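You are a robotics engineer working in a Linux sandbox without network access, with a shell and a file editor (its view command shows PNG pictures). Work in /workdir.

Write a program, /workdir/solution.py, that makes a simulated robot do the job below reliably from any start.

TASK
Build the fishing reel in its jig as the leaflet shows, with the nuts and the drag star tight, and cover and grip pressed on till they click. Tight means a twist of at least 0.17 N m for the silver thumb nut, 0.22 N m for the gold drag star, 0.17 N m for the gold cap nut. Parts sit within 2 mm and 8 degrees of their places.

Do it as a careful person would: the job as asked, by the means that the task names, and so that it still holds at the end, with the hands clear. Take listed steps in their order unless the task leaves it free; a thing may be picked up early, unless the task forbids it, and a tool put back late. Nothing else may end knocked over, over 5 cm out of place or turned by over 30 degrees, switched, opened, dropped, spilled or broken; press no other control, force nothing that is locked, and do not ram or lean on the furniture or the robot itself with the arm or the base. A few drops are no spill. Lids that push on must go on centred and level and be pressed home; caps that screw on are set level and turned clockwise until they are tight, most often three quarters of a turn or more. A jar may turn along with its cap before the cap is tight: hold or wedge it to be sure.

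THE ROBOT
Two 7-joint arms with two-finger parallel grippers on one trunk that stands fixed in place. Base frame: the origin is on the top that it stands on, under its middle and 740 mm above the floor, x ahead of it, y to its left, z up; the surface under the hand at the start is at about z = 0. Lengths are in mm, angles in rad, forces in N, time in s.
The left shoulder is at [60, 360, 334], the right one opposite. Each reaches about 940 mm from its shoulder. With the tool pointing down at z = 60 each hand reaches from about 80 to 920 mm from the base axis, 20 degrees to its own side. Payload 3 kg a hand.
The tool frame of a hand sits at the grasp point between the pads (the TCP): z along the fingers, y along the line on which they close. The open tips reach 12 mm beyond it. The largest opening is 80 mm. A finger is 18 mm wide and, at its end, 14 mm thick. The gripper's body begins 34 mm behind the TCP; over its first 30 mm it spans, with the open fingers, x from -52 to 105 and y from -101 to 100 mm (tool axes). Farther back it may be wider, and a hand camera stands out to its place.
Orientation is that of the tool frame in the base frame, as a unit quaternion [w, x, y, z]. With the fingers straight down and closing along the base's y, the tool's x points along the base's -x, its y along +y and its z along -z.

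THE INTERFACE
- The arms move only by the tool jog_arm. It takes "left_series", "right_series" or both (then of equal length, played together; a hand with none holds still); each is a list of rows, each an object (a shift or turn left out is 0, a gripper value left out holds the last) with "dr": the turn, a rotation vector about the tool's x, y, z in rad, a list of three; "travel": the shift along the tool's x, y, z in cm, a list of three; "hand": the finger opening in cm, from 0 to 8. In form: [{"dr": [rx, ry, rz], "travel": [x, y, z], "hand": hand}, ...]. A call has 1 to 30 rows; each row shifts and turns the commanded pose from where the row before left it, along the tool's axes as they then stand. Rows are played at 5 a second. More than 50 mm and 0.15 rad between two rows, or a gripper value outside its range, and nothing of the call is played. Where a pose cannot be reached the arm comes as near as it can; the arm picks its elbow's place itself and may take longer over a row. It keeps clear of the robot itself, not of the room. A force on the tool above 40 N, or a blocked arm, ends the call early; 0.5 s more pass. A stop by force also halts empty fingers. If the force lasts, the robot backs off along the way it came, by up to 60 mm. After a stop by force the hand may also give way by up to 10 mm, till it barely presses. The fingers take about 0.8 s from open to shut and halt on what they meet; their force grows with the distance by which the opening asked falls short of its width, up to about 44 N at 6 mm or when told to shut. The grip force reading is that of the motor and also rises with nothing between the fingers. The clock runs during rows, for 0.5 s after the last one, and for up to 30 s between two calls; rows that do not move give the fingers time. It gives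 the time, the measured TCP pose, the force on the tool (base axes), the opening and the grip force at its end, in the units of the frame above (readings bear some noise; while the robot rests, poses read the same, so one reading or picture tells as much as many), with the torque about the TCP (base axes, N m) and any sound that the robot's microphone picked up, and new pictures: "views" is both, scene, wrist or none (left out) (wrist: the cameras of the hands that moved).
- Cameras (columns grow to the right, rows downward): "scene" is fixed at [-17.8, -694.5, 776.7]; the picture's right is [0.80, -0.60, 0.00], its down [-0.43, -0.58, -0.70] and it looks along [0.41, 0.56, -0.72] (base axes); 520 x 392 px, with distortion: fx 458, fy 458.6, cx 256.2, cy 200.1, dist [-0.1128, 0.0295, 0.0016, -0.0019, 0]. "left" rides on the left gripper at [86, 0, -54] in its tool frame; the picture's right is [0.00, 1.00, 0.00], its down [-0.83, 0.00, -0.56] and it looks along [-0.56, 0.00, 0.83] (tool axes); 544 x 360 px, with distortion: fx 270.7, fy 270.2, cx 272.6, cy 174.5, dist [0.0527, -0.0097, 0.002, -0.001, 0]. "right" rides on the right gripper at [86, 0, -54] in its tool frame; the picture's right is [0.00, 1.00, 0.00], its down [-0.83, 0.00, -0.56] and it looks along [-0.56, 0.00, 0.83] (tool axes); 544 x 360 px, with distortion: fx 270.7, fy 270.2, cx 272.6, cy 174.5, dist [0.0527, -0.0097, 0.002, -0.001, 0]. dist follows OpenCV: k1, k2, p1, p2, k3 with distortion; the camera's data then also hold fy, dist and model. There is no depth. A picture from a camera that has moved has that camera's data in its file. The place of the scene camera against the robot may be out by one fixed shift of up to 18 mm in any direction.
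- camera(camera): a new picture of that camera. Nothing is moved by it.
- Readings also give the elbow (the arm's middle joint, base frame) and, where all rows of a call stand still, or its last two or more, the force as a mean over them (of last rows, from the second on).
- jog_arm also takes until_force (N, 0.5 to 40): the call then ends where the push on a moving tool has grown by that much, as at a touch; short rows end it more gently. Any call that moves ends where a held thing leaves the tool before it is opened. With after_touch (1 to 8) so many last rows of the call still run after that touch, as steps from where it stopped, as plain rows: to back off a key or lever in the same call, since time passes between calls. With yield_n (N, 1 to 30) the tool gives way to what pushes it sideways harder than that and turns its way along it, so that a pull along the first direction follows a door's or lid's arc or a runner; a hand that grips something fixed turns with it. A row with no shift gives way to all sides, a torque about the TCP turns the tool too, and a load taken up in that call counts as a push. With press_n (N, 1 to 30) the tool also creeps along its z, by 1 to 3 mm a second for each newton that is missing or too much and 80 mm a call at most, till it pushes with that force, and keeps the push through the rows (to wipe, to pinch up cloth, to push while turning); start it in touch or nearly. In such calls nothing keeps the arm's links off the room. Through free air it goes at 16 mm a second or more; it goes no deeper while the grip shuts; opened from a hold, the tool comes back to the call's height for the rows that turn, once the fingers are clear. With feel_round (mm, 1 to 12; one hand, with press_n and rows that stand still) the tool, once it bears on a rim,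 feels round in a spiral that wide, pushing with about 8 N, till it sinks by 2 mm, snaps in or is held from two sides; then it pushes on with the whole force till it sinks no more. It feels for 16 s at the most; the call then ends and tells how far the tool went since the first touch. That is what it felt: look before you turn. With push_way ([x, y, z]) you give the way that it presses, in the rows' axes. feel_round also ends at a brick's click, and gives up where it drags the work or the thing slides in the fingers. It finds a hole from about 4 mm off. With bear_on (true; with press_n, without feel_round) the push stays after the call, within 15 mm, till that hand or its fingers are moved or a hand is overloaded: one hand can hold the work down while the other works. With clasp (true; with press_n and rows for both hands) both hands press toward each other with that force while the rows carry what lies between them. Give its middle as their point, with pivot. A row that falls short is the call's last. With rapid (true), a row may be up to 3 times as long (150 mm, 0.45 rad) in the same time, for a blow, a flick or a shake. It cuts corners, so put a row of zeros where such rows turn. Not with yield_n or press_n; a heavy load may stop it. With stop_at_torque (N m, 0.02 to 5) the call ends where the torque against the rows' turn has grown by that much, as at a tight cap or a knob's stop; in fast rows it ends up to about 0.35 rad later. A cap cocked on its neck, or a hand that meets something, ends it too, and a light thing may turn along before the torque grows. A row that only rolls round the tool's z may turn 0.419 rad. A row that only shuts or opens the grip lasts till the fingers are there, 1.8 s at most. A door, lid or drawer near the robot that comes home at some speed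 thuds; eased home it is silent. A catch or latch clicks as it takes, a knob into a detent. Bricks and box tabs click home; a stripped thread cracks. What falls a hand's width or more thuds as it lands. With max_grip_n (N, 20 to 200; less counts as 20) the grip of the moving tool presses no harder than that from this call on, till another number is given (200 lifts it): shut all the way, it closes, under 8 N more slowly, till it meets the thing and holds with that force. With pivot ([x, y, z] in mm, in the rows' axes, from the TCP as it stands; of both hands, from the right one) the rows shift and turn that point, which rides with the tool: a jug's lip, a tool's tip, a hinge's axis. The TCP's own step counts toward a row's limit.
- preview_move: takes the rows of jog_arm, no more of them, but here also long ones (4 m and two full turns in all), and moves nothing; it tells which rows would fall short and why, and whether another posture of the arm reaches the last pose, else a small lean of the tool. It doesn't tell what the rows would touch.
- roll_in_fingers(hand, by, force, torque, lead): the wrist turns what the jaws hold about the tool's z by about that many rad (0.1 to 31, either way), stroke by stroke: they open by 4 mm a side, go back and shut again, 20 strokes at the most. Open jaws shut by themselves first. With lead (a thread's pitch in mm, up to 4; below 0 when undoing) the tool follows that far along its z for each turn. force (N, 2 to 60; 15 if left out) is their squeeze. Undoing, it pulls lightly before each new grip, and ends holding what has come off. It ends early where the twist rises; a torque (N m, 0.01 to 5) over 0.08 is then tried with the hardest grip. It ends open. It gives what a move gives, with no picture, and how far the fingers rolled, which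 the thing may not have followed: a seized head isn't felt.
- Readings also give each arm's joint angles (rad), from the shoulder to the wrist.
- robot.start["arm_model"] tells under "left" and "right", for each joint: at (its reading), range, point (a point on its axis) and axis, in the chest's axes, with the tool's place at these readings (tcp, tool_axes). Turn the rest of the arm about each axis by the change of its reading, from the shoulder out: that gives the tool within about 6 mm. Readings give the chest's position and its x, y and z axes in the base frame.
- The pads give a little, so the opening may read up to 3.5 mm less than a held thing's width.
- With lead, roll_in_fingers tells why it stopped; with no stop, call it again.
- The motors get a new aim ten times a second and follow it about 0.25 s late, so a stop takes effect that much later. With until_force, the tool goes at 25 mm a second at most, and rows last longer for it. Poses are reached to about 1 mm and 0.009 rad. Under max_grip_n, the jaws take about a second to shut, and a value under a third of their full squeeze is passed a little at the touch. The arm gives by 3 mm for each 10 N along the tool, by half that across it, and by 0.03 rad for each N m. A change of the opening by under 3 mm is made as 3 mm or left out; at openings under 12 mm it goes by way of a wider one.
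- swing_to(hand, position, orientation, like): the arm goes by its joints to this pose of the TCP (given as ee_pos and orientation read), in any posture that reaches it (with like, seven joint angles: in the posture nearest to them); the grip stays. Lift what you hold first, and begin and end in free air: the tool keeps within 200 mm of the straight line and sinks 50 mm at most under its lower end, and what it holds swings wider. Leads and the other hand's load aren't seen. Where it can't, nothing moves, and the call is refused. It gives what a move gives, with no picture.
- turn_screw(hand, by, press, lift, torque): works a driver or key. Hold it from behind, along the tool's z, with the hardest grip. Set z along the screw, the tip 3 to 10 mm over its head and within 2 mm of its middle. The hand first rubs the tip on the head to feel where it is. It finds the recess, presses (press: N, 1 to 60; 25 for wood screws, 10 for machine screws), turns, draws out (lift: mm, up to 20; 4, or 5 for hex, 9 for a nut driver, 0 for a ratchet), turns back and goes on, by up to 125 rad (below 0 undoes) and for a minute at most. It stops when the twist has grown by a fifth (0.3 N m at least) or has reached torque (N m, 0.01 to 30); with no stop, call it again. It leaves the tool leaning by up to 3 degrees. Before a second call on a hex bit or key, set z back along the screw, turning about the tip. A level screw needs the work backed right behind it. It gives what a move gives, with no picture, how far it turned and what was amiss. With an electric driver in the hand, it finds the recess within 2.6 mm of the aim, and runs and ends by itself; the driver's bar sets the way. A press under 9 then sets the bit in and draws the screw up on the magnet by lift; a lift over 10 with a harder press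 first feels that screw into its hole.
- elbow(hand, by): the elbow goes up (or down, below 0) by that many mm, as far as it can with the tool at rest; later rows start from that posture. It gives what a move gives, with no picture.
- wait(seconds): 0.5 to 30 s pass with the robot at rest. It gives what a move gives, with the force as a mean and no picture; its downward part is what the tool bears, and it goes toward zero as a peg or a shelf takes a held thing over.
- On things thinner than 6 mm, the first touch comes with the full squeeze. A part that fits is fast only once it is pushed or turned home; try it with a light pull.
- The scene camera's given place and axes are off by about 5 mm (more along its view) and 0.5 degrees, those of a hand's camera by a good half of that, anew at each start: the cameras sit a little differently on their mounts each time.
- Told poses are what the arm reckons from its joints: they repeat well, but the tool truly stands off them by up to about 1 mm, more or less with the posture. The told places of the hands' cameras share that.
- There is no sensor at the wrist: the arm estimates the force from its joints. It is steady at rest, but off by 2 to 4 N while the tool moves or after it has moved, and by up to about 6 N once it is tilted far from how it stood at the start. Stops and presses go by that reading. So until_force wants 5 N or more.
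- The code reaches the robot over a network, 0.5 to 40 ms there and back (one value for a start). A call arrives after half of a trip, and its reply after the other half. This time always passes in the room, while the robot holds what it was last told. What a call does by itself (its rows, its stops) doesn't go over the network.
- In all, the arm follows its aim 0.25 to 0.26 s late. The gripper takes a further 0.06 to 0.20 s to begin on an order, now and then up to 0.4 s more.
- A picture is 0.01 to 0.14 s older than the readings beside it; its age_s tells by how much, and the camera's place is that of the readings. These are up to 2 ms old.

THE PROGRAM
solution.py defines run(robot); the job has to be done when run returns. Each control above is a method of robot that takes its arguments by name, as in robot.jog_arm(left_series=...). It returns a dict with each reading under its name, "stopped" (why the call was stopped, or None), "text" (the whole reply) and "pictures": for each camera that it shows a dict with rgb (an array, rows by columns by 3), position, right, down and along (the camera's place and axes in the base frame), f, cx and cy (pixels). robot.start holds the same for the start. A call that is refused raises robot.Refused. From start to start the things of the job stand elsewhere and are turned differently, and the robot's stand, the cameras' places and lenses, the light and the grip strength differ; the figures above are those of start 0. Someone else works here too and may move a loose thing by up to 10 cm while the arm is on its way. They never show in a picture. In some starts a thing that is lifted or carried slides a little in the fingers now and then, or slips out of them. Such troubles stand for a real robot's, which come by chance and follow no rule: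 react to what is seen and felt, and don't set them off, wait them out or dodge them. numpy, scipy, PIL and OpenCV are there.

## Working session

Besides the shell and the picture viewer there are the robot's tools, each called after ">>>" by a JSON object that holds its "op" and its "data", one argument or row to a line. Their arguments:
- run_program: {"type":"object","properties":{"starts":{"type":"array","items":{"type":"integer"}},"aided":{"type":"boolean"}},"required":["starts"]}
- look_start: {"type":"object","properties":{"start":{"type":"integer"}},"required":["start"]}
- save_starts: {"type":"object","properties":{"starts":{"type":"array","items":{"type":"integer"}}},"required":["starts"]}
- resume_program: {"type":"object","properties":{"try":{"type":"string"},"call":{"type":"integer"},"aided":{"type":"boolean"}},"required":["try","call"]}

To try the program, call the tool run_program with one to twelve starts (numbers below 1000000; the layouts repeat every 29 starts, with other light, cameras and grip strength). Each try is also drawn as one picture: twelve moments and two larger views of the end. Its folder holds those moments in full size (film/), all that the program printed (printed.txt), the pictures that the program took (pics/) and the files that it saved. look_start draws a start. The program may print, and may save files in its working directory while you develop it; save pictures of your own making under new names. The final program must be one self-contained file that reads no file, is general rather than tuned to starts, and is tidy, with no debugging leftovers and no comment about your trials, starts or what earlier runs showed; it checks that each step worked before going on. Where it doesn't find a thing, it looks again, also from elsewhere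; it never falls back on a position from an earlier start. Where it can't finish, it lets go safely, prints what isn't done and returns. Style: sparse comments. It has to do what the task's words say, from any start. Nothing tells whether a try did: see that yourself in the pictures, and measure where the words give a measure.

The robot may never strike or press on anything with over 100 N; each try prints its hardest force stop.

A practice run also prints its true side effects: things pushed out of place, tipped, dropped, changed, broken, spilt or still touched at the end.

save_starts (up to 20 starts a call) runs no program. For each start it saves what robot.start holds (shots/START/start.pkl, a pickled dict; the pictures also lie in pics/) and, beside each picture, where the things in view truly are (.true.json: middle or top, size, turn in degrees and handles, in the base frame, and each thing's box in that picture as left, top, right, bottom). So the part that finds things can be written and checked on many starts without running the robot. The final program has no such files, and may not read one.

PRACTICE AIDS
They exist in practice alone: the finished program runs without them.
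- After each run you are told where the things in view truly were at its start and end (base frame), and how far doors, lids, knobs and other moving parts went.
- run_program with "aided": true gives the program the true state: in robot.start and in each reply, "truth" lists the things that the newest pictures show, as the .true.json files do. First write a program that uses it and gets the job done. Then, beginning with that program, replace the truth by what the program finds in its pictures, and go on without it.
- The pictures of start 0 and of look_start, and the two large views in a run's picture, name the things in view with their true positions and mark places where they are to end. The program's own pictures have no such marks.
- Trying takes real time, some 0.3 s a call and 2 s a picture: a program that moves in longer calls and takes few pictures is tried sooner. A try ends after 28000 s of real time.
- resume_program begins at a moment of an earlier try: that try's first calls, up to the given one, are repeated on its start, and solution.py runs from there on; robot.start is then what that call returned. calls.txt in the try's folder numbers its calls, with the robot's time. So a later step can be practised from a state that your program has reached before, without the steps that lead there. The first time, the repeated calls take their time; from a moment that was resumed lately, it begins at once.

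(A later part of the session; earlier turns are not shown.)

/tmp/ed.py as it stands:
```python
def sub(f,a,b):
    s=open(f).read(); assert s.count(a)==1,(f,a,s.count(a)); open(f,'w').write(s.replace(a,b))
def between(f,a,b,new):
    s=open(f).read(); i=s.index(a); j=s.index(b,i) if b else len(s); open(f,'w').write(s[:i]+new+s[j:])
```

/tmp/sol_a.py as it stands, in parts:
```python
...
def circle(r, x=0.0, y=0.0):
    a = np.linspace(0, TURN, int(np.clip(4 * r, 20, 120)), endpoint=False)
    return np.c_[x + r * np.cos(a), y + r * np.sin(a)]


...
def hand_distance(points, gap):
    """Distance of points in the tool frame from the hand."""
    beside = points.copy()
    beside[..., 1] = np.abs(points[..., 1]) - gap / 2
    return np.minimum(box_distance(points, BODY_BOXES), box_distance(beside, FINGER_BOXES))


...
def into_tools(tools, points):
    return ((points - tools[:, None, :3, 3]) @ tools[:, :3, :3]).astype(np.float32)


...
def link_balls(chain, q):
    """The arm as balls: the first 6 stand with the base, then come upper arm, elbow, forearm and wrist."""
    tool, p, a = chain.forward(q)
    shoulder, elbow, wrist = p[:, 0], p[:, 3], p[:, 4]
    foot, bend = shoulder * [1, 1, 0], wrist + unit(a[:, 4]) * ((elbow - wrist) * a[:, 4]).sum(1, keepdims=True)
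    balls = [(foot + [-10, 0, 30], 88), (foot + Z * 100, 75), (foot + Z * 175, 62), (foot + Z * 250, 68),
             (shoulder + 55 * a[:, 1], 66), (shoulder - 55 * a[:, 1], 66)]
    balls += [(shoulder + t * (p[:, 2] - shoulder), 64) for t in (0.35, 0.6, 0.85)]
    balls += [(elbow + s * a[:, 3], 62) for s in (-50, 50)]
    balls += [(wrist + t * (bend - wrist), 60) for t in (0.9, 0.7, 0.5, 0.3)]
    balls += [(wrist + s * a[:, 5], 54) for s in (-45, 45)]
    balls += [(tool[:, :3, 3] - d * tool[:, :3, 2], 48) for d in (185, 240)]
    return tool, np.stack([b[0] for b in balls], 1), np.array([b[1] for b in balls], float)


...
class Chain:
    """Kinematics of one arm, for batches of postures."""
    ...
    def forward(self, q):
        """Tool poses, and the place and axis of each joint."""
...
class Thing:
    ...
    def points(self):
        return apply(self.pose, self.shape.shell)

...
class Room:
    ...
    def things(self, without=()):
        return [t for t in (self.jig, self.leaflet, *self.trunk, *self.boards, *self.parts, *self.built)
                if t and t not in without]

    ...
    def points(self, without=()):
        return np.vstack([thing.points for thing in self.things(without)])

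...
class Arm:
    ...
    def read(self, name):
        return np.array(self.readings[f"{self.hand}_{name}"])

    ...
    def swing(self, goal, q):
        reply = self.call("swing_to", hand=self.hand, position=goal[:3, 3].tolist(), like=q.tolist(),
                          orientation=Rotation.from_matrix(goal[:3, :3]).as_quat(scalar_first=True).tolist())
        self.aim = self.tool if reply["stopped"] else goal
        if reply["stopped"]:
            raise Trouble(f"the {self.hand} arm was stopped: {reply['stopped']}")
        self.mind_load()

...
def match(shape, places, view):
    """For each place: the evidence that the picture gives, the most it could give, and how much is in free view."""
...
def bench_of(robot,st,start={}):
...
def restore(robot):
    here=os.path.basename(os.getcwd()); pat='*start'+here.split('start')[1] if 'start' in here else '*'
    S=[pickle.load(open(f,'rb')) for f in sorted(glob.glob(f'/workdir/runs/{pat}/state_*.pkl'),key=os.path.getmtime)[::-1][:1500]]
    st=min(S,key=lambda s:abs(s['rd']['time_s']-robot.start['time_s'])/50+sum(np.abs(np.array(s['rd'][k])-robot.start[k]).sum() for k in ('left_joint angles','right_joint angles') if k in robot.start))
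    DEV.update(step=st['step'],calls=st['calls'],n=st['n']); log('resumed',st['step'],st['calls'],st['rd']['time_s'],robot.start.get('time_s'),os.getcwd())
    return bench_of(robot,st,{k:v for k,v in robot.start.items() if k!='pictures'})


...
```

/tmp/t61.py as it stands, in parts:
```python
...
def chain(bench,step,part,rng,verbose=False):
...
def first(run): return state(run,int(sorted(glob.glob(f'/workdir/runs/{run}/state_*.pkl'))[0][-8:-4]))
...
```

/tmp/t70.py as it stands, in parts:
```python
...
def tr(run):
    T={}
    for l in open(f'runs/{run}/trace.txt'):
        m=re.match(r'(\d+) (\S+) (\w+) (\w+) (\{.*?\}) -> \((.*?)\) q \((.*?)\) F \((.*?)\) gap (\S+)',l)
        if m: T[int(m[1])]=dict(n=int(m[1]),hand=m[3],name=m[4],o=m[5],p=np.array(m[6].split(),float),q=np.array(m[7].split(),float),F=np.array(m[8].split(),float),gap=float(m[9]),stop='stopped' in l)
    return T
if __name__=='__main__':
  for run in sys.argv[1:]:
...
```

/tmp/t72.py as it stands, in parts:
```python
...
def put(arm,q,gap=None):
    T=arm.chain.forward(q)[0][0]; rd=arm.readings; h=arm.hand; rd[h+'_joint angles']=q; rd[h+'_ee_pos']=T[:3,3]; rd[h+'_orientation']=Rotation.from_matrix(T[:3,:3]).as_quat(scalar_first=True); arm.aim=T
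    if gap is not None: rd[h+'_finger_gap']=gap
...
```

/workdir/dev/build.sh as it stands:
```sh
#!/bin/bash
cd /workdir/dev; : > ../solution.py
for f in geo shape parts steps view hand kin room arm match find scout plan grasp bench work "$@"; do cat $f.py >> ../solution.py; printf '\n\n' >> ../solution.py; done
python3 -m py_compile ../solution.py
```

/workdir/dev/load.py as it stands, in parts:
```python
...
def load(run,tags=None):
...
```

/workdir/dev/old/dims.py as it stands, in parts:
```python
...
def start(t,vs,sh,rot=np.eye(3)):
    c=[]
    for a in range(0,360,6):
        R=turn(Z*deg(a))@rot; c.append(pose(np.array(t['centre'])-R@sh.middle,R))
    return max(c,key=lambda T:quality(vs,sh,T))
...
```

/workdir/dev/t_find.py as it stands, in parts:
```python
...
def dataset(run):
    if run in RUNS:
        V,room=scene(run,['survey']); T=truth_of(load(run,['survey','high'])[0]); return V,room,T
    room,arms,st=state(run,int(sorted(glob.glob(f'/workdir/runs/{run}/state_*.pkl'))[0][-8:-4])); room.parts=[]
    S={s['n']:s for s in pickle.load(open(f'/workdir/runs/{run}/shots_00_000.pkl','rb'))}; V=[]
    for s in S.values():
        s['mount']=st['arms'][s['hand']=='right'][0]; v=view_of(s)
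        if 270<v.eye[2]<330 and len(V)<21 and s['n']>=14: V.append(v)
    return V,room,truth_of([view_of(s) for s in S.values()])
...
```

```bash
cd /workdir; grep -n '"post"\|"arm base"\|"leaflet"' dev/parts.py | cut -c1-330; awk '$1>=828 && $1<=833' runs/028_start43/trace.txt | cut -c1-330; cat > /tmp/t74.py <<'E'
import sys,os
os.environ['SOL']='/tmp/sol_a.py'; exec(open('/tmp/t72.py').read())
os.chdir('/workdir'); import re
exec(open('/tmp/t70.py').read().split("if __name__")[0])
def terms(arm,q,gap):
    tools,balls,radii=link_balls(arm.chain,q); room=arm.room; out={}
    post=room.trunk[0].points
    d=cKDTree(post).query(balls[0,6:]); k=(d[0]-radii[6:]).argmin(); out['link-post']=((d[0]-radii[6:])[k],k+6,post[d[1][k]])
    h=hand_distance(into_tools(tools,post),gap)[0]; out['hand-post']=(h.min(),post[h.argmin()])
    _,far,fr=link_balls(arm.other.chain,arm.other.joints); D=np.linalg.norm(balls[0,6:,None]-far[0],axis=2)-radii[6:,None]-fr; out['link-other']=(D.min(),np.add(np.unravel_index(D.argmin(),D.shape),(6,0)))
    h=hand_distance(into_tools(tools,far[0]),gap)[0]-fr; out['hand-other']=(h.min(),h.argmin(),into_tools(tools,far[0])[0,h.argmin()])
    h=hand_distance(into_tools(tools,balls[0,:15]),gap)[0]-radii[:15]; out['hand-own']=(h[:11].min(),h[:11].argmin(),into_tools(tools,balls[0,:11])[0,h[:11].argmin()]); out['hand-fore']=(h[11:].min(),)
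    D=np.linalg.norm(balls[0,13:,None]-balls[0,:7],axis=2)-radii[13:,None]-radii[:7]; out['link-own']=(D.min(),np.add(np.unravel_index(D.argmin(),D.shape),(13,0)))
    return out
good=[];bad=[]
for run in sorted(glob.glob('runs/02[78]_*')):
    run=run[5:]
    if not glob.glob(f'runs/{run}/state_*'): continue
    bench=bench_of(object(),first(run)); A={a.hand:a for a in bench.arms}; T=tr(run); ref=None
    for a in bench.arms: put(a,a.home)
    for l in open(f'runs/{run}/trace.txt'):
        if l.startswith('  refused'):
            m=re.match(r'  refused (\w+) swing_to \((.*?)\) like \((.*?)\)',l)
            if m: ref=np.array(m[2].split(),float),np.array(m[3].split(),float)
            continue
        c=T.get(int(l.split()[0]))
        if not c: continue
        a=A[c['hand']]; put(a,c['q'],c['gap'])
        if ref is not None and np.linalg.norm(ref[0]-c['p'])>4: bad.append((run,c['n'],a.hand,terms(a,c['q'],c['gap'])))
        elif c['name']=='swing_to' and not c['stop']: good.append((run,c['n'],a.hand,terms(a,c['q'],c['gap'])))
        ref=None
np.set_printoptions(precision=0)
def show(x,keys): print(x[0][4:],x[1],x[2],' | '.join(k+' '+' '.join(str(np.round(v)) for v in x[3][k]) for k in keys))
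print('BAD')
for x in bad: show(x,[k for k in x[3] if x[3][k][0]<(50 if k!='hand-fore' else 20)])
for k in good[0][3]:
    print('GOOD',k)
    for x in sorted(good,key=lambda x:x[3][k][0])[:5]: show(x,[k])
E
python3 /tmp/t74.py
```

```text
52:    "post": [rod(BLACK, 51, 0, 75), prism(BLACK, oblong(112, 60, 20), 75, 108), prism(BLACK, oblong(90, 56, -55), 100, 400)],
53:    "arm base": [prism(OTHER, hull(circle(72), oblong(26, 192, -8), oblong(2, 136, -140)), 0, 27),
55:    "leaflet": [prism(OTHER, np.array([[0.0, 0], [193, 0], [134, 265]]), -210, 210)],
67:    coarse = {"post": 3.0, "arm base": 3.0, "leaflet": 4.0, "left board": 1.0, "right board": 1.0}
828 1196.0 left swing_to {'position': '(71.47 -165.38 72.74)', 'like': '(0.39 0.85 0.82 2.27 -1.73 0.03 -2.51)'} -> (72.30 -165.70 72.60) q (0.41 0.84 0.80 2.26 -1.73 0.00 -2.49) F (0.50 -3.60 -2.60) gap 48.0  
829 1197.5 left swing_to {'position': '(130.67 -181.00 122.10)', 'like': '(0.03 1.06 1.12 2.27 -2.25 0.22 -2.14)'} -> (130.80 -180.90 121.90) q (0.04 1.04 1.10 2.26 -2.25 0.20 -2.12) F (1.90 -4.50 -2.80) gap 48.0  
830 1198.6 left swing_to {'position': '(130.67 -181.00 72.10)', 'like': '(0.07 1.19 1.05 2.21 -2.41 0.26 -2.09)'} -> (130.70 -183.10 81.70) q (0.08 1.14 1.05 2.21 -2.38 0.23 -2.08) F (1.50 -4.30 -1.90) gap 48.0 {'the left forearm leant on something, up to 24 N': '', 'stops so far': 1} stopped (left hand): the arm was blocked (fo
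831 1199.6 left swing_to {'position': '(131.56 -183.61 131.98)', 'like': '(0.04 1.01 1.12 2.26 -2.21 0.19 -2.14)'} -> (131.30 -183.30 132.30) q (0.06 0.98 1.10 2.25 -2.23 0.17 -2.10) F (0.40 -4.10 -1.80) gap 48.0 {'stops so far': 1} 
832 1200.8 left swing_to {'position': '(55.67 -231.00 62.10)', 'like': '(0.32 1.21 1.04 2.10 -2.45 0.35 -1.92)'} -> (55.60 -231.50 62.00) q (0.34 1.19 1.03 2.09 -2.45 0.33 -1.89) F (2.70 -4.20 -1.50) gap 48.0 {'stops so far': 1} 
BAD
start11 322 left link-post 41.0 15 [-10. -23. 400.] | hand-post 33.0 [-10. -28. 350.]
start11 323 left link-post 39.0 15 [-10. -23. 400.] | hand-post 32.0 [-10. -28. 350.]
start11 328 left hand-post 20.0 [-10. -28. 350.]
start11 329 left hand-post 23.0 [-10. -28. 368.]
start11 331 left 
start11 339 left hand-post 25.0 [-24. -28. 400.] | hand-other 45.0 4 [ -35. -173.   51.]
start5 374 left link-post 19.0 15 [-10. -23. 400.] | hand-post 49.0 [-10. -28. 314.] | hand-other 48.0 4 [-167.   20.  -87.]
start5 376 left hand-post 24.0 [-24. -28. 400.]
start5 377 left hand-post 24.0 [-24. -28. 400.]
start5 382 left 
start9 211 left 
start29 1634 left 
start34 147 right link-other 43.0 [16  5] | hand-other 35.0 1 [-144.   31.   15.]
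start37 428 right hand-other 42.0 1 [-142.   23.   31.]
start37 1575 left link-other 48.0 [17  4] | hand-other 40.0 1 [-137.  -38.   30.]
start37 1587 left link-post 47.0 15 [-10. -28. 259.] | link-other 37.0 [18  4] | hand-other 34.0 1 [-121.  -81.   10.]
start37 1604 left link-other 41.0 [18  4] | hand-other 30.0 1 [-142.   37.    7.]
start37 1620 left link-other 41.0 [18  4] | hand-other 23.0 1 [-111.   97.   -0.]
start37 1634 left link-other 39.0 [18  4] | hand-other 32.0 1 [-127.  -84.   -6.]
start37 1651 left link-other 49.0 [18  4] | hand-other 32.0 1 [-143.  -47.    6.]
start37 1666 left hand-other 35.0 1 [  36. -174.   49.]
start38 207 left 
start38 1472 left link-other 44.0 [15  4] | hand-other 38.0 1 [-143.   33.   22.]
start38 1487 left link-other 47.0 [15  4] | hand-other 37.0 1 [-143.   17.   22.]
start43 766 left hand-other 31.0 1 [ 85. 131.  44.]
start43 770 left link-post 36.0 16 [-10. -28. 259.] | hand-post 47.0 [ 62. -30. 108.] | link-other 44.0 [15  4] | hand-other 27.0 0 [ 52. -70. 115.]
start43 773 left link-post 5.0 13 [-10. -23. 400.] | hand-post 42.0 [ 76. -30. 104.] | hand-other 31.0 1 [  76. -126.   52.]
start43 774 left link-post 5.0 13 [-10. -23. 400.] | hand-post 42.0 [ 76. -30. 104.] | hand-other 31.0 1 [  76. -126.   52.]
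start43 852 left hand-other 26.0 0 [-91. -52.  91.]
start43 887 left hand-other 39.0 0 [-89. -25. 111.]
start43 889 left hand-other 31.0 1 [-101.    9.   64.]
start43 923 left hand-other 22.0 1 [ -90. -106.   32.]
start43 924 left hand-other 25.0 0 [-65. -94.  94.]
start43 968 left hand-other 33.0 1 [-108.   -9.   54.]
start43 970 left hand-other 31.0 1 [-85.   2.  83.]
start43 990 right hand-own 30.0 1 [-129.  -74.   -1.] | link-own 49.0 [18  4]
GOOD link-post
start11 334 left link-post 7.0 15 [-10. -23. 400.]
start0 1074 left link-post 8.0 15 [-12. -10. 344.]
start9 1420 left link-post 9.0 8 [-10.  28. 350.]
start0 1077 left link-post 9.0 15 [-10. -28. 341.]
start38 850 right link-post 12.0 16 [-10. -28. 341.]
GOOD hand-post
start29 971 left hand-post 5.0 [ 76. -30.  87.]
start37 924 left hand-post 9.0 [ 76. -17.  75.]
start37 911 right hand-post 12.0 [76.  0. 75.]
start38 817 left hand-post 13.0 [ 76. -30. 104.]
start34 1136 left hand-post 14.0 [-10. -28. 305.]
GOOD link-other
start0 585 right link-other 29.0 [18  5]
start37 1186 left link-other 36.0 [18  4]
start29 675 right link-other 36.0 [16  5]
start38 1034 left link-other 37.0 [18  4]
start37 104 right link-other 38.0 [18  5]
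GOOD hand-other
start43 832 left hand-other 25.0 0 [ 66. -38. 110.]
start43 1009 left hand-other 25.0 0 [-95. -30.  86.]
start43 921 left hand-other 26.0 1 [ 26. 182.  29.]
start37 1617 left hand-other 27.0 1 [-99. 155.   1.]
start43 802 left hand-other 28.0 1 [-17. 204. -14.]
GOOD hand-own
start45 505 left hand-own 7.0 4 [ 55. -90.  53.]
start45 573 left hand-own 7.0 4 [ 57. -87.  54.]
start45 216 left hand-own 7.0 4 [ 56. -89.  53.]
start45 233 left hand-own 7.0 4 [ 56. -89.  53.]
start45 335 left hand-own 7.0 4 [ 56. -89.  53.]
GOOD hand-fore
start9 1424 left hand-fore 41.0
start9 342 right hand-fore 45.0
start34 1695 left hand-fore 45.0
start34 1788 left hand-fore 45.0
start34 1839 left hand-fore 45.0
GOOD link-own
start0 190 left link-own 35.0 [18  5]
start29 238 left link-own 36.0 [18  5]
start9 1401 left link-own 43.0 [14  5]
start29 274 left link-own 44.0 [16  4]
start38 199 left link-own 49.0 [18  5]
```

```bash
cd /workdir; for x in "027_start11 331" "027_start5 382" "027_start9 211" "028_start38 207"; do set -- $x; grep -B2 "^$2 " runs/$1/trace.txt | cut -c1-230; echo; done; cat > /tmp/t75.py <<'E'
import os
os.environ['SOL']='/tmp/sol_a.py'; exec(open('/tmp/t72.py').read())
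f=[x for x in sorted(glob.glob('/workdir/runs/028_start43/state_*')) if int(x[-8:-4])<830][-1]
bench=bench_of(object(),pickle.load(open(f,'rb'))); a=bench.arms[0]
for q in ([0.08,1.14,1.05,2.21,-2.38,0.23,-2.08],[0.04,1.04,1.10,2.26,-2.25,0.20,-2.12],[0.34,1.19,1.03,2.09,-2.45,0.33,-1.89]):
    t,b,r=link_balls(a.chain,np.array(q)); print(b[0,9:17].round())
    _,p,ax=a.chain.forward(np.array(q))
    for th in bench.room.things():
        d,i=cKDTree(th.points).query(b[0,6:]); d=d-r[6:]; k=d.argmin()
        if d[k]<60: v=th.points[i[k]]-p[0,4]; print(th.kind,d[k],k+6,th.points[i[k]],'along fore, a5, third',v@ax[0,4],v@ax[0,5],v@np.cross(ax[0,4],ax[0,5]),'a3',v@ax[0,3])
E
python3 /tmp/t75.py; grep -n "side effects\|truly" runs/028_start43/*.txt | head -3; sed -n '/== STEP 14/,$p' runs/028_start43/log.txt | head -5 | cut -c1-200
```

```text
330 555.6 left swing_to {'position': '(-26.41 -121.79 456.72)', 'like': '(2.17 -0.21 -0.46 1.95 0.13 1.45 1.18)'} -> (-25.80 -121.80 456.50) q (2.09 -0.20 -0.39 1.95 0.15 1.45 1.16) F (0.80 0.10 0.70) gap 13.7  
  refused left swing_to (-109.93 -148.58 278.91) like (2.43 0.03 -0.54 2.18 0.02 0.93 1.88) from (2.09 -0.20 -0.39 1.95 0.15 1.45 1.16) swing_to was refused: it found no way there; nothing moved
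331 556.6 left jog_arm {'left_series': 10} -> (-38.80 -131.70 429.20) q (2.08 -0.16 -0.35 1.99 0.14 1.37 1.26) F (1.60 -0.90 1.90) gap 13.7  

381 640.7 left swing_to {'position': '(196.74 -225.67 394.86)', 'like': '(1.33 0.13 0.01 1.74 -0.00 1.27 -1.80)'} -> (197.00 -225.90 394.80) q (1.32 0.13 0.02 1.74 -0.01 1.27 -1.80) F (-0.30 -0.50 -0.10) gap 63.6  
  refused left swing_to (-80.25 -110.93 408.91) like (1.08 -0.29 0.70 2.11 0.20 1.27 1.18) from (1.32 0.13 0.02 1.74 -0.01 1.27 -1.80) swing_to was refused: it found no way there; nothing moved
382 646.8 left jog_arm {'left_series': 20} -> (-29.60 -145.40 422.60) q (-0.14 0.42 2.05 2.02 -0.35 1.31 0.93) F (0.20 -1.30 -0.50) gap 63.6  

210 374.3 left jog_arm {'left_series': 10} -> (362.70 573.60 142.70) q (-1.94 -1.21 1.55 2.68 -1.85 -0.41 1.26) F (1.80 -1.40 1.10) gap 56.9  
  refused left swing_to (398.28 535.96 164.68) like (-1.25 -0.29 0.91 2.82 -0.58 0.45 0.46) from (-1.94 -1.21 1.55 2.68 -1.85 -0.41 1.26) swing_to was refused: it found no way there; nothing moved
211 376.6 left jog_arm {'left_series': 12} -> (446.00 553.50 223.00) q (-1.96 -1.12 1.39 2.43 -2.09 -0.57 2.09) F (1.50 -2.60 2.50) gap 56.9  

206 378.9 left jog_arm {'left_series': 10} -> (359.20 575.10 142.60) q (-1.95 -1.21 1.54 2.68 -1.85 -0.41 1.25) F (-1.90 -3.20 -1.50) gap 56.8 {'head pan, tilt': [0.204, 1.201]} 
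  refused left swing_to (394.66 536.42 162.18) like (-1.25 -0.28 0.91 2.83 -0.58 0.46 0.46) from (-1.95 -1.21 1.54 2.68 -1.85 -0.41 1.25) swing_to was refused: it found no way there; nothing moved
207 381.2 left jog_arm {'left_series': 12} -> (443.20 555.00 222.00) q (-1.97 -1.11 1.39 2.43 -2.09 -0.57 2.08) F (-0.40 -2.80 0.50) gap 56.8 {'head pan, tilt': [0.204, 1.201]} 

[[338. 241. 468.]
 [378. 288. 389.]
 [408. 191. 410.]
 [375. 140. 363.]
 [342.  89. 316.]
 [309.  38. 269.]
 [247.  -6. 171.]
 [272. -72. 227.]]
jig 35.97972348409115 15 [269.97  56.22 109.84] along fore, a5, third 13.212392037243891 -122.50082446380857 43.7652479917722 a3 118.85874689916015
tail plate 38.18057000198718 15 [266.91  57.99 107.38] along fore, a5, third 11.57062500733575 -126.14775141391506 42.17123187862527 a3 120.3981362881761
spool 59.31761660042585 15 [272.61  67.89  88.71] along fore, a5, third 9.16404041806998 -143.44739448073807 55.362497429689164 a3 142.02149749245524
pillar 49.300787102983534 15 [265.56  54.43  89.12] along fore, a5, third -2.5511008856944493 -135.11497388370208 50.436473071530685 a3 132.59187114985602
frame 37.1873026903653 15 [266.91  57.98 108.82] along fore, a5, third 12.44481331990018 -125.25894068858737 41.45774885312078 a3 119.26250375009069
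nut 25.464223575807836 15 [263.85  48.55 115.42] along fore, a5, third 8.90831108339638 -115.0276847287009 36.487295627927175 a3 108.42787385933934
[[325. 253. 500.]
 [372. 296. 423.]
 [398. 200. 449.]
 [368. 148. 401.]
 [337.  96. 353.]
 [306.  45. 306.]
 [246.   0. 207.]
 [275. -66. 260.]]
frame 54.22859669742704 15 [258.8   99.51 165.42] along fore, a5, third 45.76227440200448 -138.88353466301587 28.374134210652116 a3 109.31803318864152
nut 50.97793586363525 15 [263.85  48.55 115.42] along fore, a5, third -17.67132680346489 -129.25808577895543 60.072276130414814 a3 127.93634666210954
[[ 304.  171.  452.]
 [ 352.  209.  372.]
 [ 366.  109.  396.]
 [ 326.   63.  350.]
 [ 285.   16.  304.]
 [ 245.  -30.  258.]
 [ 180.  -66.  159.]
 [ 188. -133.  219.]]
[1210] == STEP 14 cover t 1815.40 real 3062.42 cpu 291.62 MB 461
[1215] TROUBLE the cover cannot be taken hold of
[1221] TROUBLE the cover cannot be taken hold of
[1228] TROUBLE the cover cannot be taken hold of
[1234] TROUBLE the cover cannot be taken hold of
```

View /workdir/runs/028_start43/film.png

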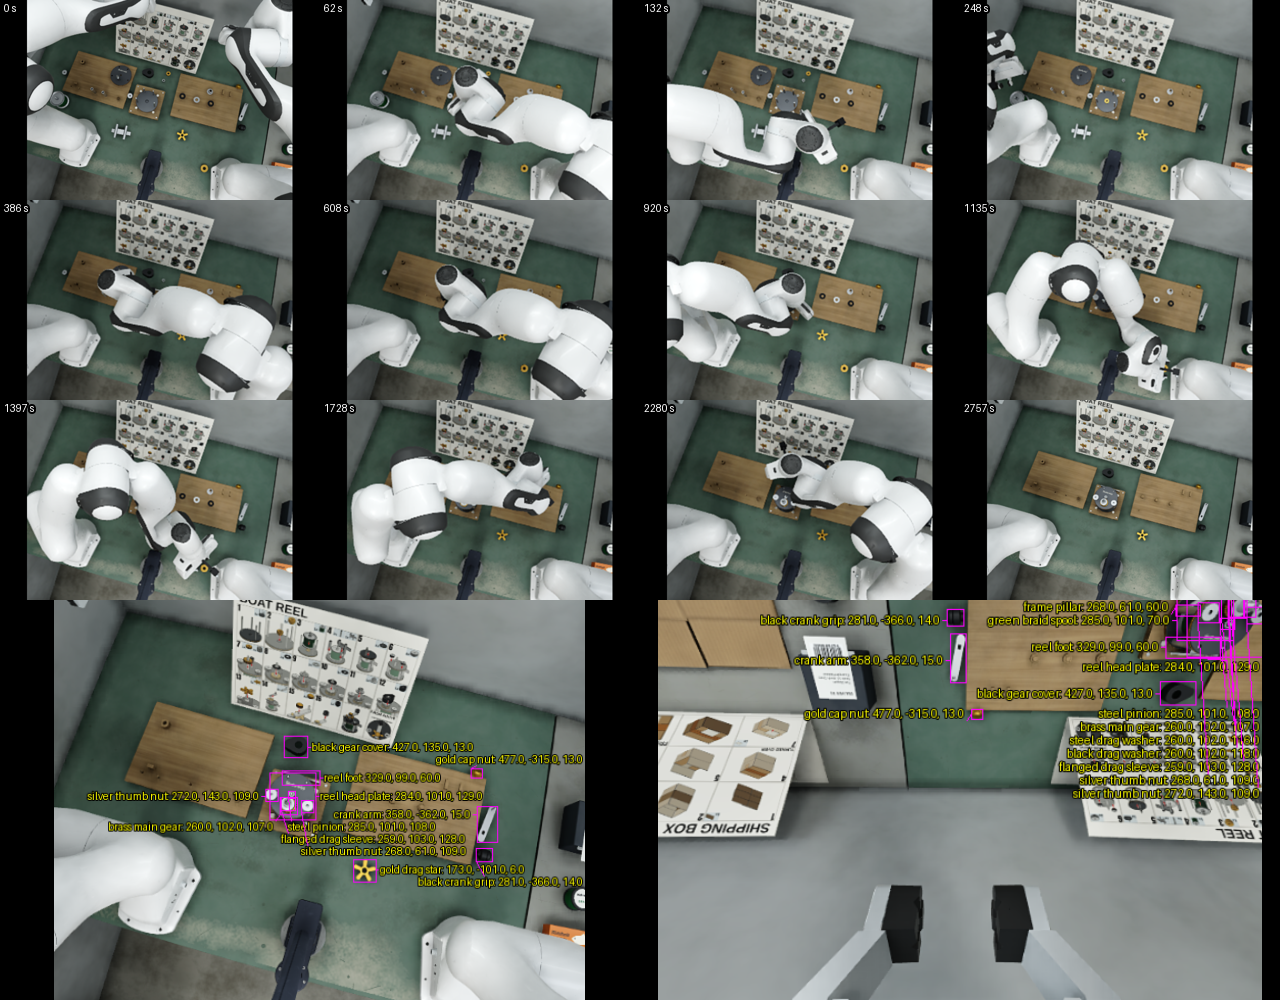

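```bash
cd /workdir/dev; cat > /tmp/e2.py <<'E'
exec(open('/tmp/ed.py').read())
sub('hand.py','''    balls += [(wrist + t * (bend - wrist), 60) for t in (0.9, 0.7, 0.5, 0.3)]
    balls += [(wrist + s * a[:, 5], 54) for s in (-45, 45)]
''','''    balls += [(wrist + t * (bend - wrist) - s * a[:, 5], radius)
              for t, s, radius in ((0.9, 0, 60), (0.7, 0, 60), (0.5, 30, 70), (0.27, 65, 58), (0, 78, 58), (0, 5, 56))]
''')
sub('hand.py','(shoulder + 55 * a[:, 1], 66), (shoulder - 55 * a[:, 1], 66)','(shoulder + 65 * a[:, 1], 66), (shoulder - 65 * a[:, 1], 66)')
E
python3 /tmp/e2.py; ./build.sh devlib devrun; cat > /tmp/t76.py <<'E'
exec(open('/workdir/solution.py').read())
ims=[]
for s in (14,3,7,10):
    st=pickle.load(open(f'/workdir/shots/{s}/start.pkl','rb')); p=st['pictures']['scene']; k=640/p['rgb'].shape[1]; im=cv2.resize(p['rgb'][...,::-1],None,fx=k,fy=k)
    for h in('left','right'):
        ch=Chain(st['arm_model'][h],np.array(st['chest position']),st['chest axes']); t,b,r=link_balls(ch,np.array(st[h+'_joint angles']))
        for c,rr in zip(b[0],r):
            v=c-p['position']; z=v@p['along']
            if z>100: cv2.circle(im,(int(k*(p['cx']+p['f']*(v@p['right'])/z)),int(k*(p['cy']+p['f']*(v@p['down'])/z))),int(k*p['f']*rr/z),(0,0,255),1)
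    ims.append(cv2.copyMakeBorder(im,0,max(0,480-im.shape[0]),0,0,0)[:480])
cv2.imwrite('/tmp/m.png',np.vstack([np.hstack(ims[:2]),np.hstack(ims[2:])]))
E
python3 /tmp/t76.py; sed -i "s#/tmp/sol_a.py#/workdir/solution.py#" /tmp/t74.py /tmp/t75.py; python3 /tmp/t75.py | grep -v "^ *\[" | cut -c1-60; python3 /tmp/t74.py | cut -c1-170 | grep -v "hand-fore"
```

```text
jig 5.699563527009111 15 [268.01  57.63 109.85] along fore, 
tail plate 7.042339230480209 15 [266.91  57.99 107.38] along
spool 27.607981668652712 15 [267.49  70.08  88.72] along for
foot 55.57769780280488 15 [315.83  74.48  89.03] along fore,
pillar 18.024149209736848 15 [264.13  55.03  89.13] along fo
frame 6.086145823395668 15 [266.91  57.98 108.82] along fore
nut -5.842508571975209 15 [259.67  50.72 115.43] along fore,
pinion 37.32770256064251 15 [280.88  95.73 113.7 ] along for
jig 32.26735271869123 15 [268.01  57.63 109.85] along fore, 
tail plate 34.06171817201795 15 [265.01  59.49 107.39] along
spool 55.109641570381854 15 [264.3   71.98  88.72] along for
pillar 48.67317536571211 15 [262.89  55.97  89.13] along for
frame 23.27801581814893 15 [258.8   99.51 165.42] along fore
nut 22.228158244193054 15 [259.67  50.72 115.43] along fore,
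pinion 53.891256677265645 15 [280.88  95.73 113.7 ] along fo
jig 55.619324980891335 14 [268.01  57.63 109.85] along fore,
post 48.784792673810216 15 [ 76.   -25.71 108.  ] along fore
tail plate 57.565352820243916 14 [266.91  57.99 107.38] alon
frame 43.20267141652593 14 [258.8   99.51 165.42] along fore
nut 45.661741191273194 14 [259.67  50.72 115.43] along fore,
BAD
start11 322 left link-post 35.0 15 [-32. -28. 400.] | hand-post 33.0 [-10. -28. 350.]
start11 323 left link-post 33.0 15 [-32. -28. 400.] | hand-post 32.0 [-10. -28. 350.]
start11 328 left hand-post 20.0 [-10. -28. 350.]
start11 329 left hand-post 23.0 [-10. -28. 368.]
start11 331 left 
start11 339 left hand-post 25.0 [-24. -28. 400.] | hand-other 39.0 4 [ -38. -164.   50.]
start5 374 left link-post 13.0 15 [-24. -28. 400.] | hand-post 49.0 [-10. -28. 314.] | hand-other 38.0 4 [-157.   19.  -86.]
start5 376 left hand-post 24.0 [-24. -28. 400.]
start5 377 left hand-post 24.0 [-24. -28. 400.]
start5 382 left 
start9 211 left 
start29 1634 left 
start34 147 right link-other 50.0 [18  5] | hand-other 35.0 1 [-144.   31.   15.]
start37 428 right hand-other 42.0 1 [-142.   23.   31.]
start37 1575 left link-post 39.0 14 [-10. -28. 377.] | link-other 30.0 [15  4] | hand-other 37.0 4 [-140.  -64. -211.]
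start37 1587 left link-post 2.0 14 [-10. -28. 341.] | link-other 28.0 [18  4] | hand-other 34.0 1 [-121.  -81.   10.]
start37 1604 left link-post 27.0 15 [-10. -28. 241.] | link-other 32.0 [18  4] | hand-other 30.0 1 [-142.   37.    7.]
start37 1620 left link-other 33.0 [18  4] | hand-other 23.0 1 [-111.   97.   -0.]
start37 1634 left link-other 30.0 [18  4] | hand-other 32.0 1 [-127.  -84.   -6.]
start37 1651 left link-other 42.0 [18  4] | hand-other 32.0 1 [-143.  -47.    6.]
start37 1666 left link-other 17.0 [15  4] | hand-other 35.0 1 [  36. -174.   49.]
start38 207 left 
start38 1472 left link-other 11.0 [15  4] | hand-other 38.0 1 [-143.   33.   22.]
start38 1487 left link-other 13.0 [15  4] | hand-other 37.0 1 [-143.   17.   22.]
start43 766 left hand-other 31.0 1 [ 85. 131.  44.]
start43 770 left link-post 50.0 13 [-10. -23. 400.] | hand-post 47.0 [ 62. -30. 108.] | link-other 7.0 [15  4] | hand-other 27.0 0 [ 52. -70. 115.]
start43 773 left link-post 8.0 13 [-10. -23. 400.] | hand-post 42.0 [ 76. -30. 104.] | link-other 8.0 [15  4] | hand-other 31.0 1 [  76. -126.   52.]
start43 774 left link-post 8.0 13 [-10. -23. 400.] | hand-post 42.0 [ 76. -30. 104.] | link-other 8.0 [15  4] | hand-other 31.0 1 [  76. -126.   52.]
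start43 852 left hand-other 26.0 0 [-91. -52.  91.]
start43 887 left hand-other 39.0 0 [-89. -25. 111.]
start43 889 left link-post 32.0 15 [-10. -28. 277.] | hand-other 31.0 1 [-101.    9.   64.]
start43 923 left hand-other 22.0 1 [ -90. -106.   32.]
start43 924 left hand-other 25.0 0 [-65. -94.  94.]
start43 968 left link-other 18.0 [15  4] | hand-other 33.0 1 [-108.   -9.   54.]
start43 970 left link-other 17.0 [15  4] | hand-other 31.0 1 [-85.   2.  83.]
start43 990 right link-post 28.0 13 [-10. -23. 400.] | hand-own 30.0 1 [-129.  -74.   -1.] | link-own 43.0 [18  4]
GOOD link-post
start0 1074 left link-post -28.0 15 [-12. -10. 344.]
start0 1077 left link-post -27.0 15 [-12. -10. 344.]
start29 960 left link-post -23.0 15 [-12. -10. 340.]
start37 1601 left link-post -16.0 15 [-10. -28. 295.]
start37 1675 left link-post -14.0 15 [-10. -28. 368.]
GOOD hand-post
start29 971 left hand-post 5.0 [ 76. -30.  87.]
start37 924 left hand-post 9.0 [ 76. -17.  75.]
start37 911 right hand-post 12.0 [76.  0. 75.]
start38 817 left hand-post 13.0 [ 76. -30. 104.]
start34 1136 left hand-post 14.0 [-10. -28. 305.]
GOOD link-other
start34 635 right link-other 2.0 [15  5]
start38 1491 left link-other 4.0 [15  4]
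start34 652 right link-other 5.0 [15  5]
start38 1486 left link-other 10.0 [15  4]
start29 1215 left link-other 10.0 [14  4]
GOOD hand-other
start29 663 right hand-other 25.0 5 [-108.  158. -169.]
start43 761 left hand-other 25.0 4 [  52.  190. -130.]
start43 832 left hand-other 25.0 0 [ 66. -38. 110.]
start11 334 left hand-other 25.0 4 [ 105. -148.  -75.]
start43 1009 left hand-other 25.0 0 [-95. -30.  86.]
GOOD hand-own
start45 505 left hand-own 4.0 4 [ 57. -80.  54.]
start45 216 left hand-own 4.0 4 [ 58. -79.  54.]
start45 233 left hand-own 4.0 4 [ 58. -79.  54.]
start45 335 left hand-own 4.0 4 [ 58. -79.  54.]
start45 556 left hand-own 4.0 4 [ 58. -79.  54.]
GOOD link-own
start38 199 left link-own 18.0 [14  5]
start9 203 left link-own 20.0 [14  5]
start0 190 left link-own 30.0 [18  5]
start29 238 left link-own 31.0 [18  5]
start0 1120 right link-own 38.0 [13  6]
```

View /tmp/m.png

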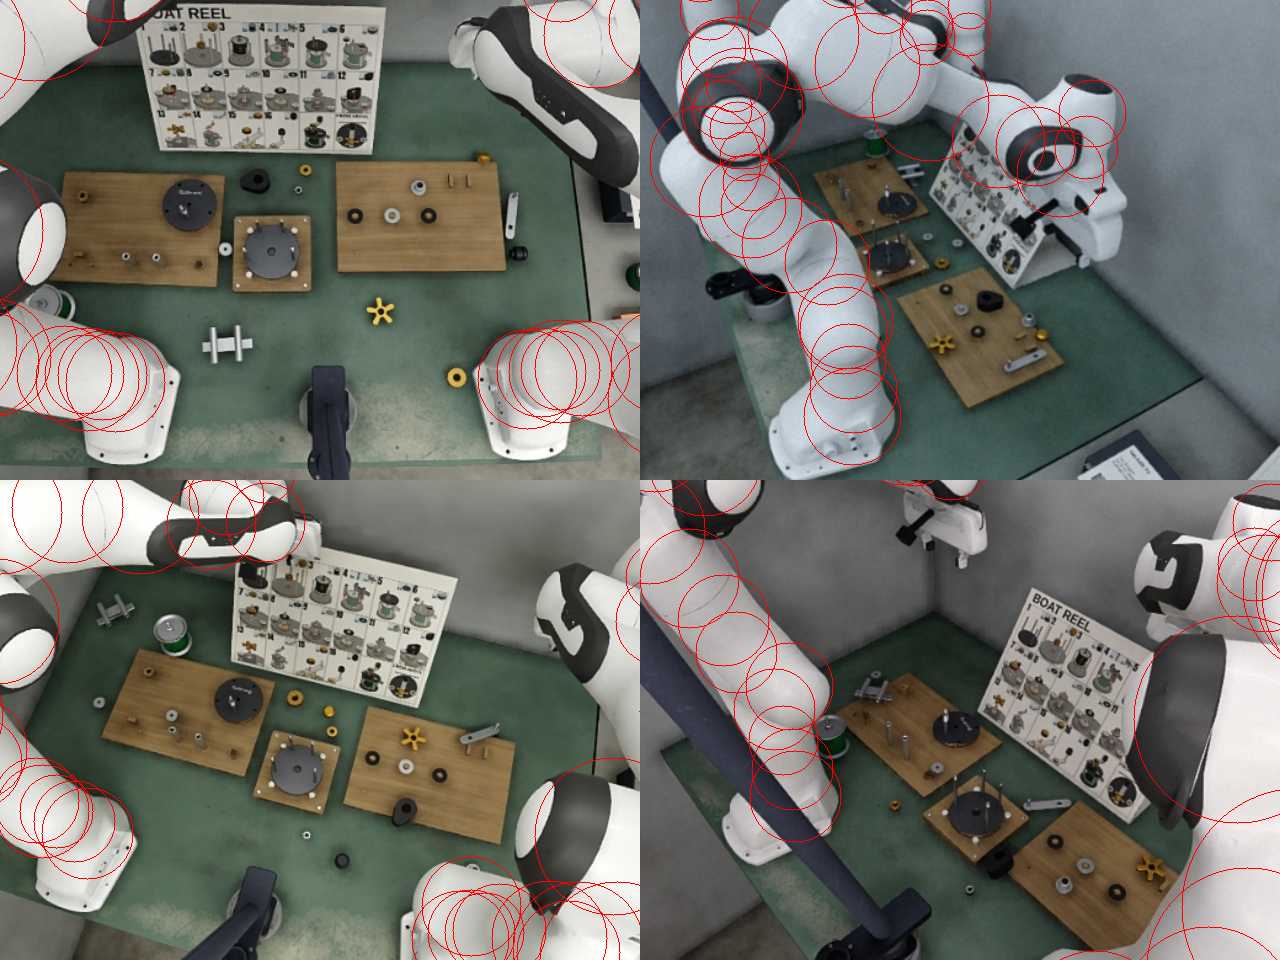

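```bash
cd /workdir/dev; cat > /tmp/t77.py <<'E'
exec(open('/workdir/solution.py').read())
for s in (14,3,7):
    st=pickle.load(open(f'/workdir/shots/{s}/start.pkl','rb')); print(s,st['pictures']['scene']['position'])
    for h in('left','right'):
        ch=Chain(st['arm_model'][h],np.array(st['chest position']),st['chest axes']); q=np.array(st[h+'_joint angles']); t,p,a=ch.forward(q); print(h,q,'a3',a[0,3],'a4',a[0,4],'a5',a[0,5],'wrist',p[0,4],p[0,5])
for s in range(19):
    st=pickle.load(open(f'/workdir/shots/{s}/start.pkl','rb')); print(s,st['pictures']['scene']['position'],[k for k in st if 'head' in k],st['pictures']['scene']['rgb'].shape)
E
python3 /tmp/t77.py; python3 -c "
import cv2,numpy as np
ims=[cv2.resize(cv2.imread(f'/workdir/shots/{s}/pics/000_scene.png'),(400,300)) for s in (0,1,2,4,5,6,8,9,11,12,13,15,16,17,18,10)]
cv2.imwrite('/tmp/m.png',np.vstack([np.hstack(ims[i:i+4]) for i in range(0,16,4)]))"
```

```text
14 [  34.1   11.6 1085.8]
left [ 0.16  0.1   0.09  1.89 -0.01  1.16  0.25] a3 [ 0.25  0.97 -0.01] a4 [-0.89  0.23  0.4 ] a5 [0.25 0.97 0.  ] wrist [542.89 239.05 560.57] [542.89 239.05 560.57]
right [ 0.08 -0.35  0.12  2.45  0.05  1.04  0.18] a3 [-0.2   0.98 -0.04] a4 [ 0.85  0.15 -0.51] a5 [-0.17  0.98  0.  ] wrist [ 394.48 -283.26  535.43] [ 394.48 -283.26  535.43]
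3 [ -80.  -980.4  927.1]
left [ 0.4   0.04  0.07  2.15 -0.    0.95  0.47] a3 [ 0.45  0.9  -0.  ] a4 [-0.73  0.36  0.58] a5 [ 0.45  0.89 -0.  ] wrist [468.98 157.11 490.18] [468.98 157.11 490.18]
right [-0.14 -0.45  0.01  2.61  0.01  0.98 -0.13] a3 [ 0.13  0.99 -0.  ] a4 [ 0.83 -0.11 -0.55] a5 [ 0.13  0.99 -0.  ] wrist [ 359.89 -398.42  510.39] [ 359.89 -398.42  510.39]
7 [ -28.8 -112.5 1096. ]
left [ 0.31  0.19  0.07  2.02 -0.02  0.93  0.39] a3 [ 0.38  0.93 -0.01] a4 [-0.74  0.31  0.6 ] a5 [ 0.38  0.92 -0.  ] wrist [522.56 174.8  466.53] [522.56 174.8  466.53]
right [-0.17 -0.13  0.01  2.35  0.    0.92 -0.17] a3 [ 0.16  0.99 -0.  ] a4 [ 0.79 -0.13 -0.6 ] a5 [0.17 0.99 0.  ] wrist [ 452.43 -425.16  491.93] [ 452.43 -425.16  491.93]
0 [ -17.8 -694.5  776.7] [] (392, 520, 3)
1 [ -710.7 -1917.5   610.7] [] (392, 520, 3)
2 [ -91.7    1.9 1096.7] [] (392, 520, 3)
3 [ -80.  -980.4  927.1] [] (392, 520, 3)
4 [   7.8  -56.7 1115.4] [] (392, 520, 3)
5 [  52.5 -836.6  586.5] [] (392, 520, 3)
6 [  -1.4  -66.  1087.6] [] (392, 520, 3)
7 [ -28.8 -112.5 1096. ] [] (392, 520, 3)
8 [ -52.6   -0.4 1059.4] [] (392, 520, 3)
9 [-111.7   -7.5 1119.1] [] (392, 520, 3)
10 [-175.9 -346.7  883.6] [] (392, 520, 3)
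11 [-148.7 -339.1  855.1] [] (392, 520, 3)
12 [  40.4  175.6 1122.4] [] (392, 520, 3)
13 [-93.3  11.  869.8] ['head pan, tilt'] (392, 520, 3)
14 [  34.1   11.6 1085.8] [] (392, 520, 3)
15 [  28.  -907.4  372.1] [] (392, 520, 3)
16 [  35.5   30.4 1146. ] [] (392, 520, 3)
17 [ -57.4    3.4 1354.6] [] (392, 520, 3)
18 [-88.8  21.  875.1] ['head pan, tilt'] (392, 520, 3)
```

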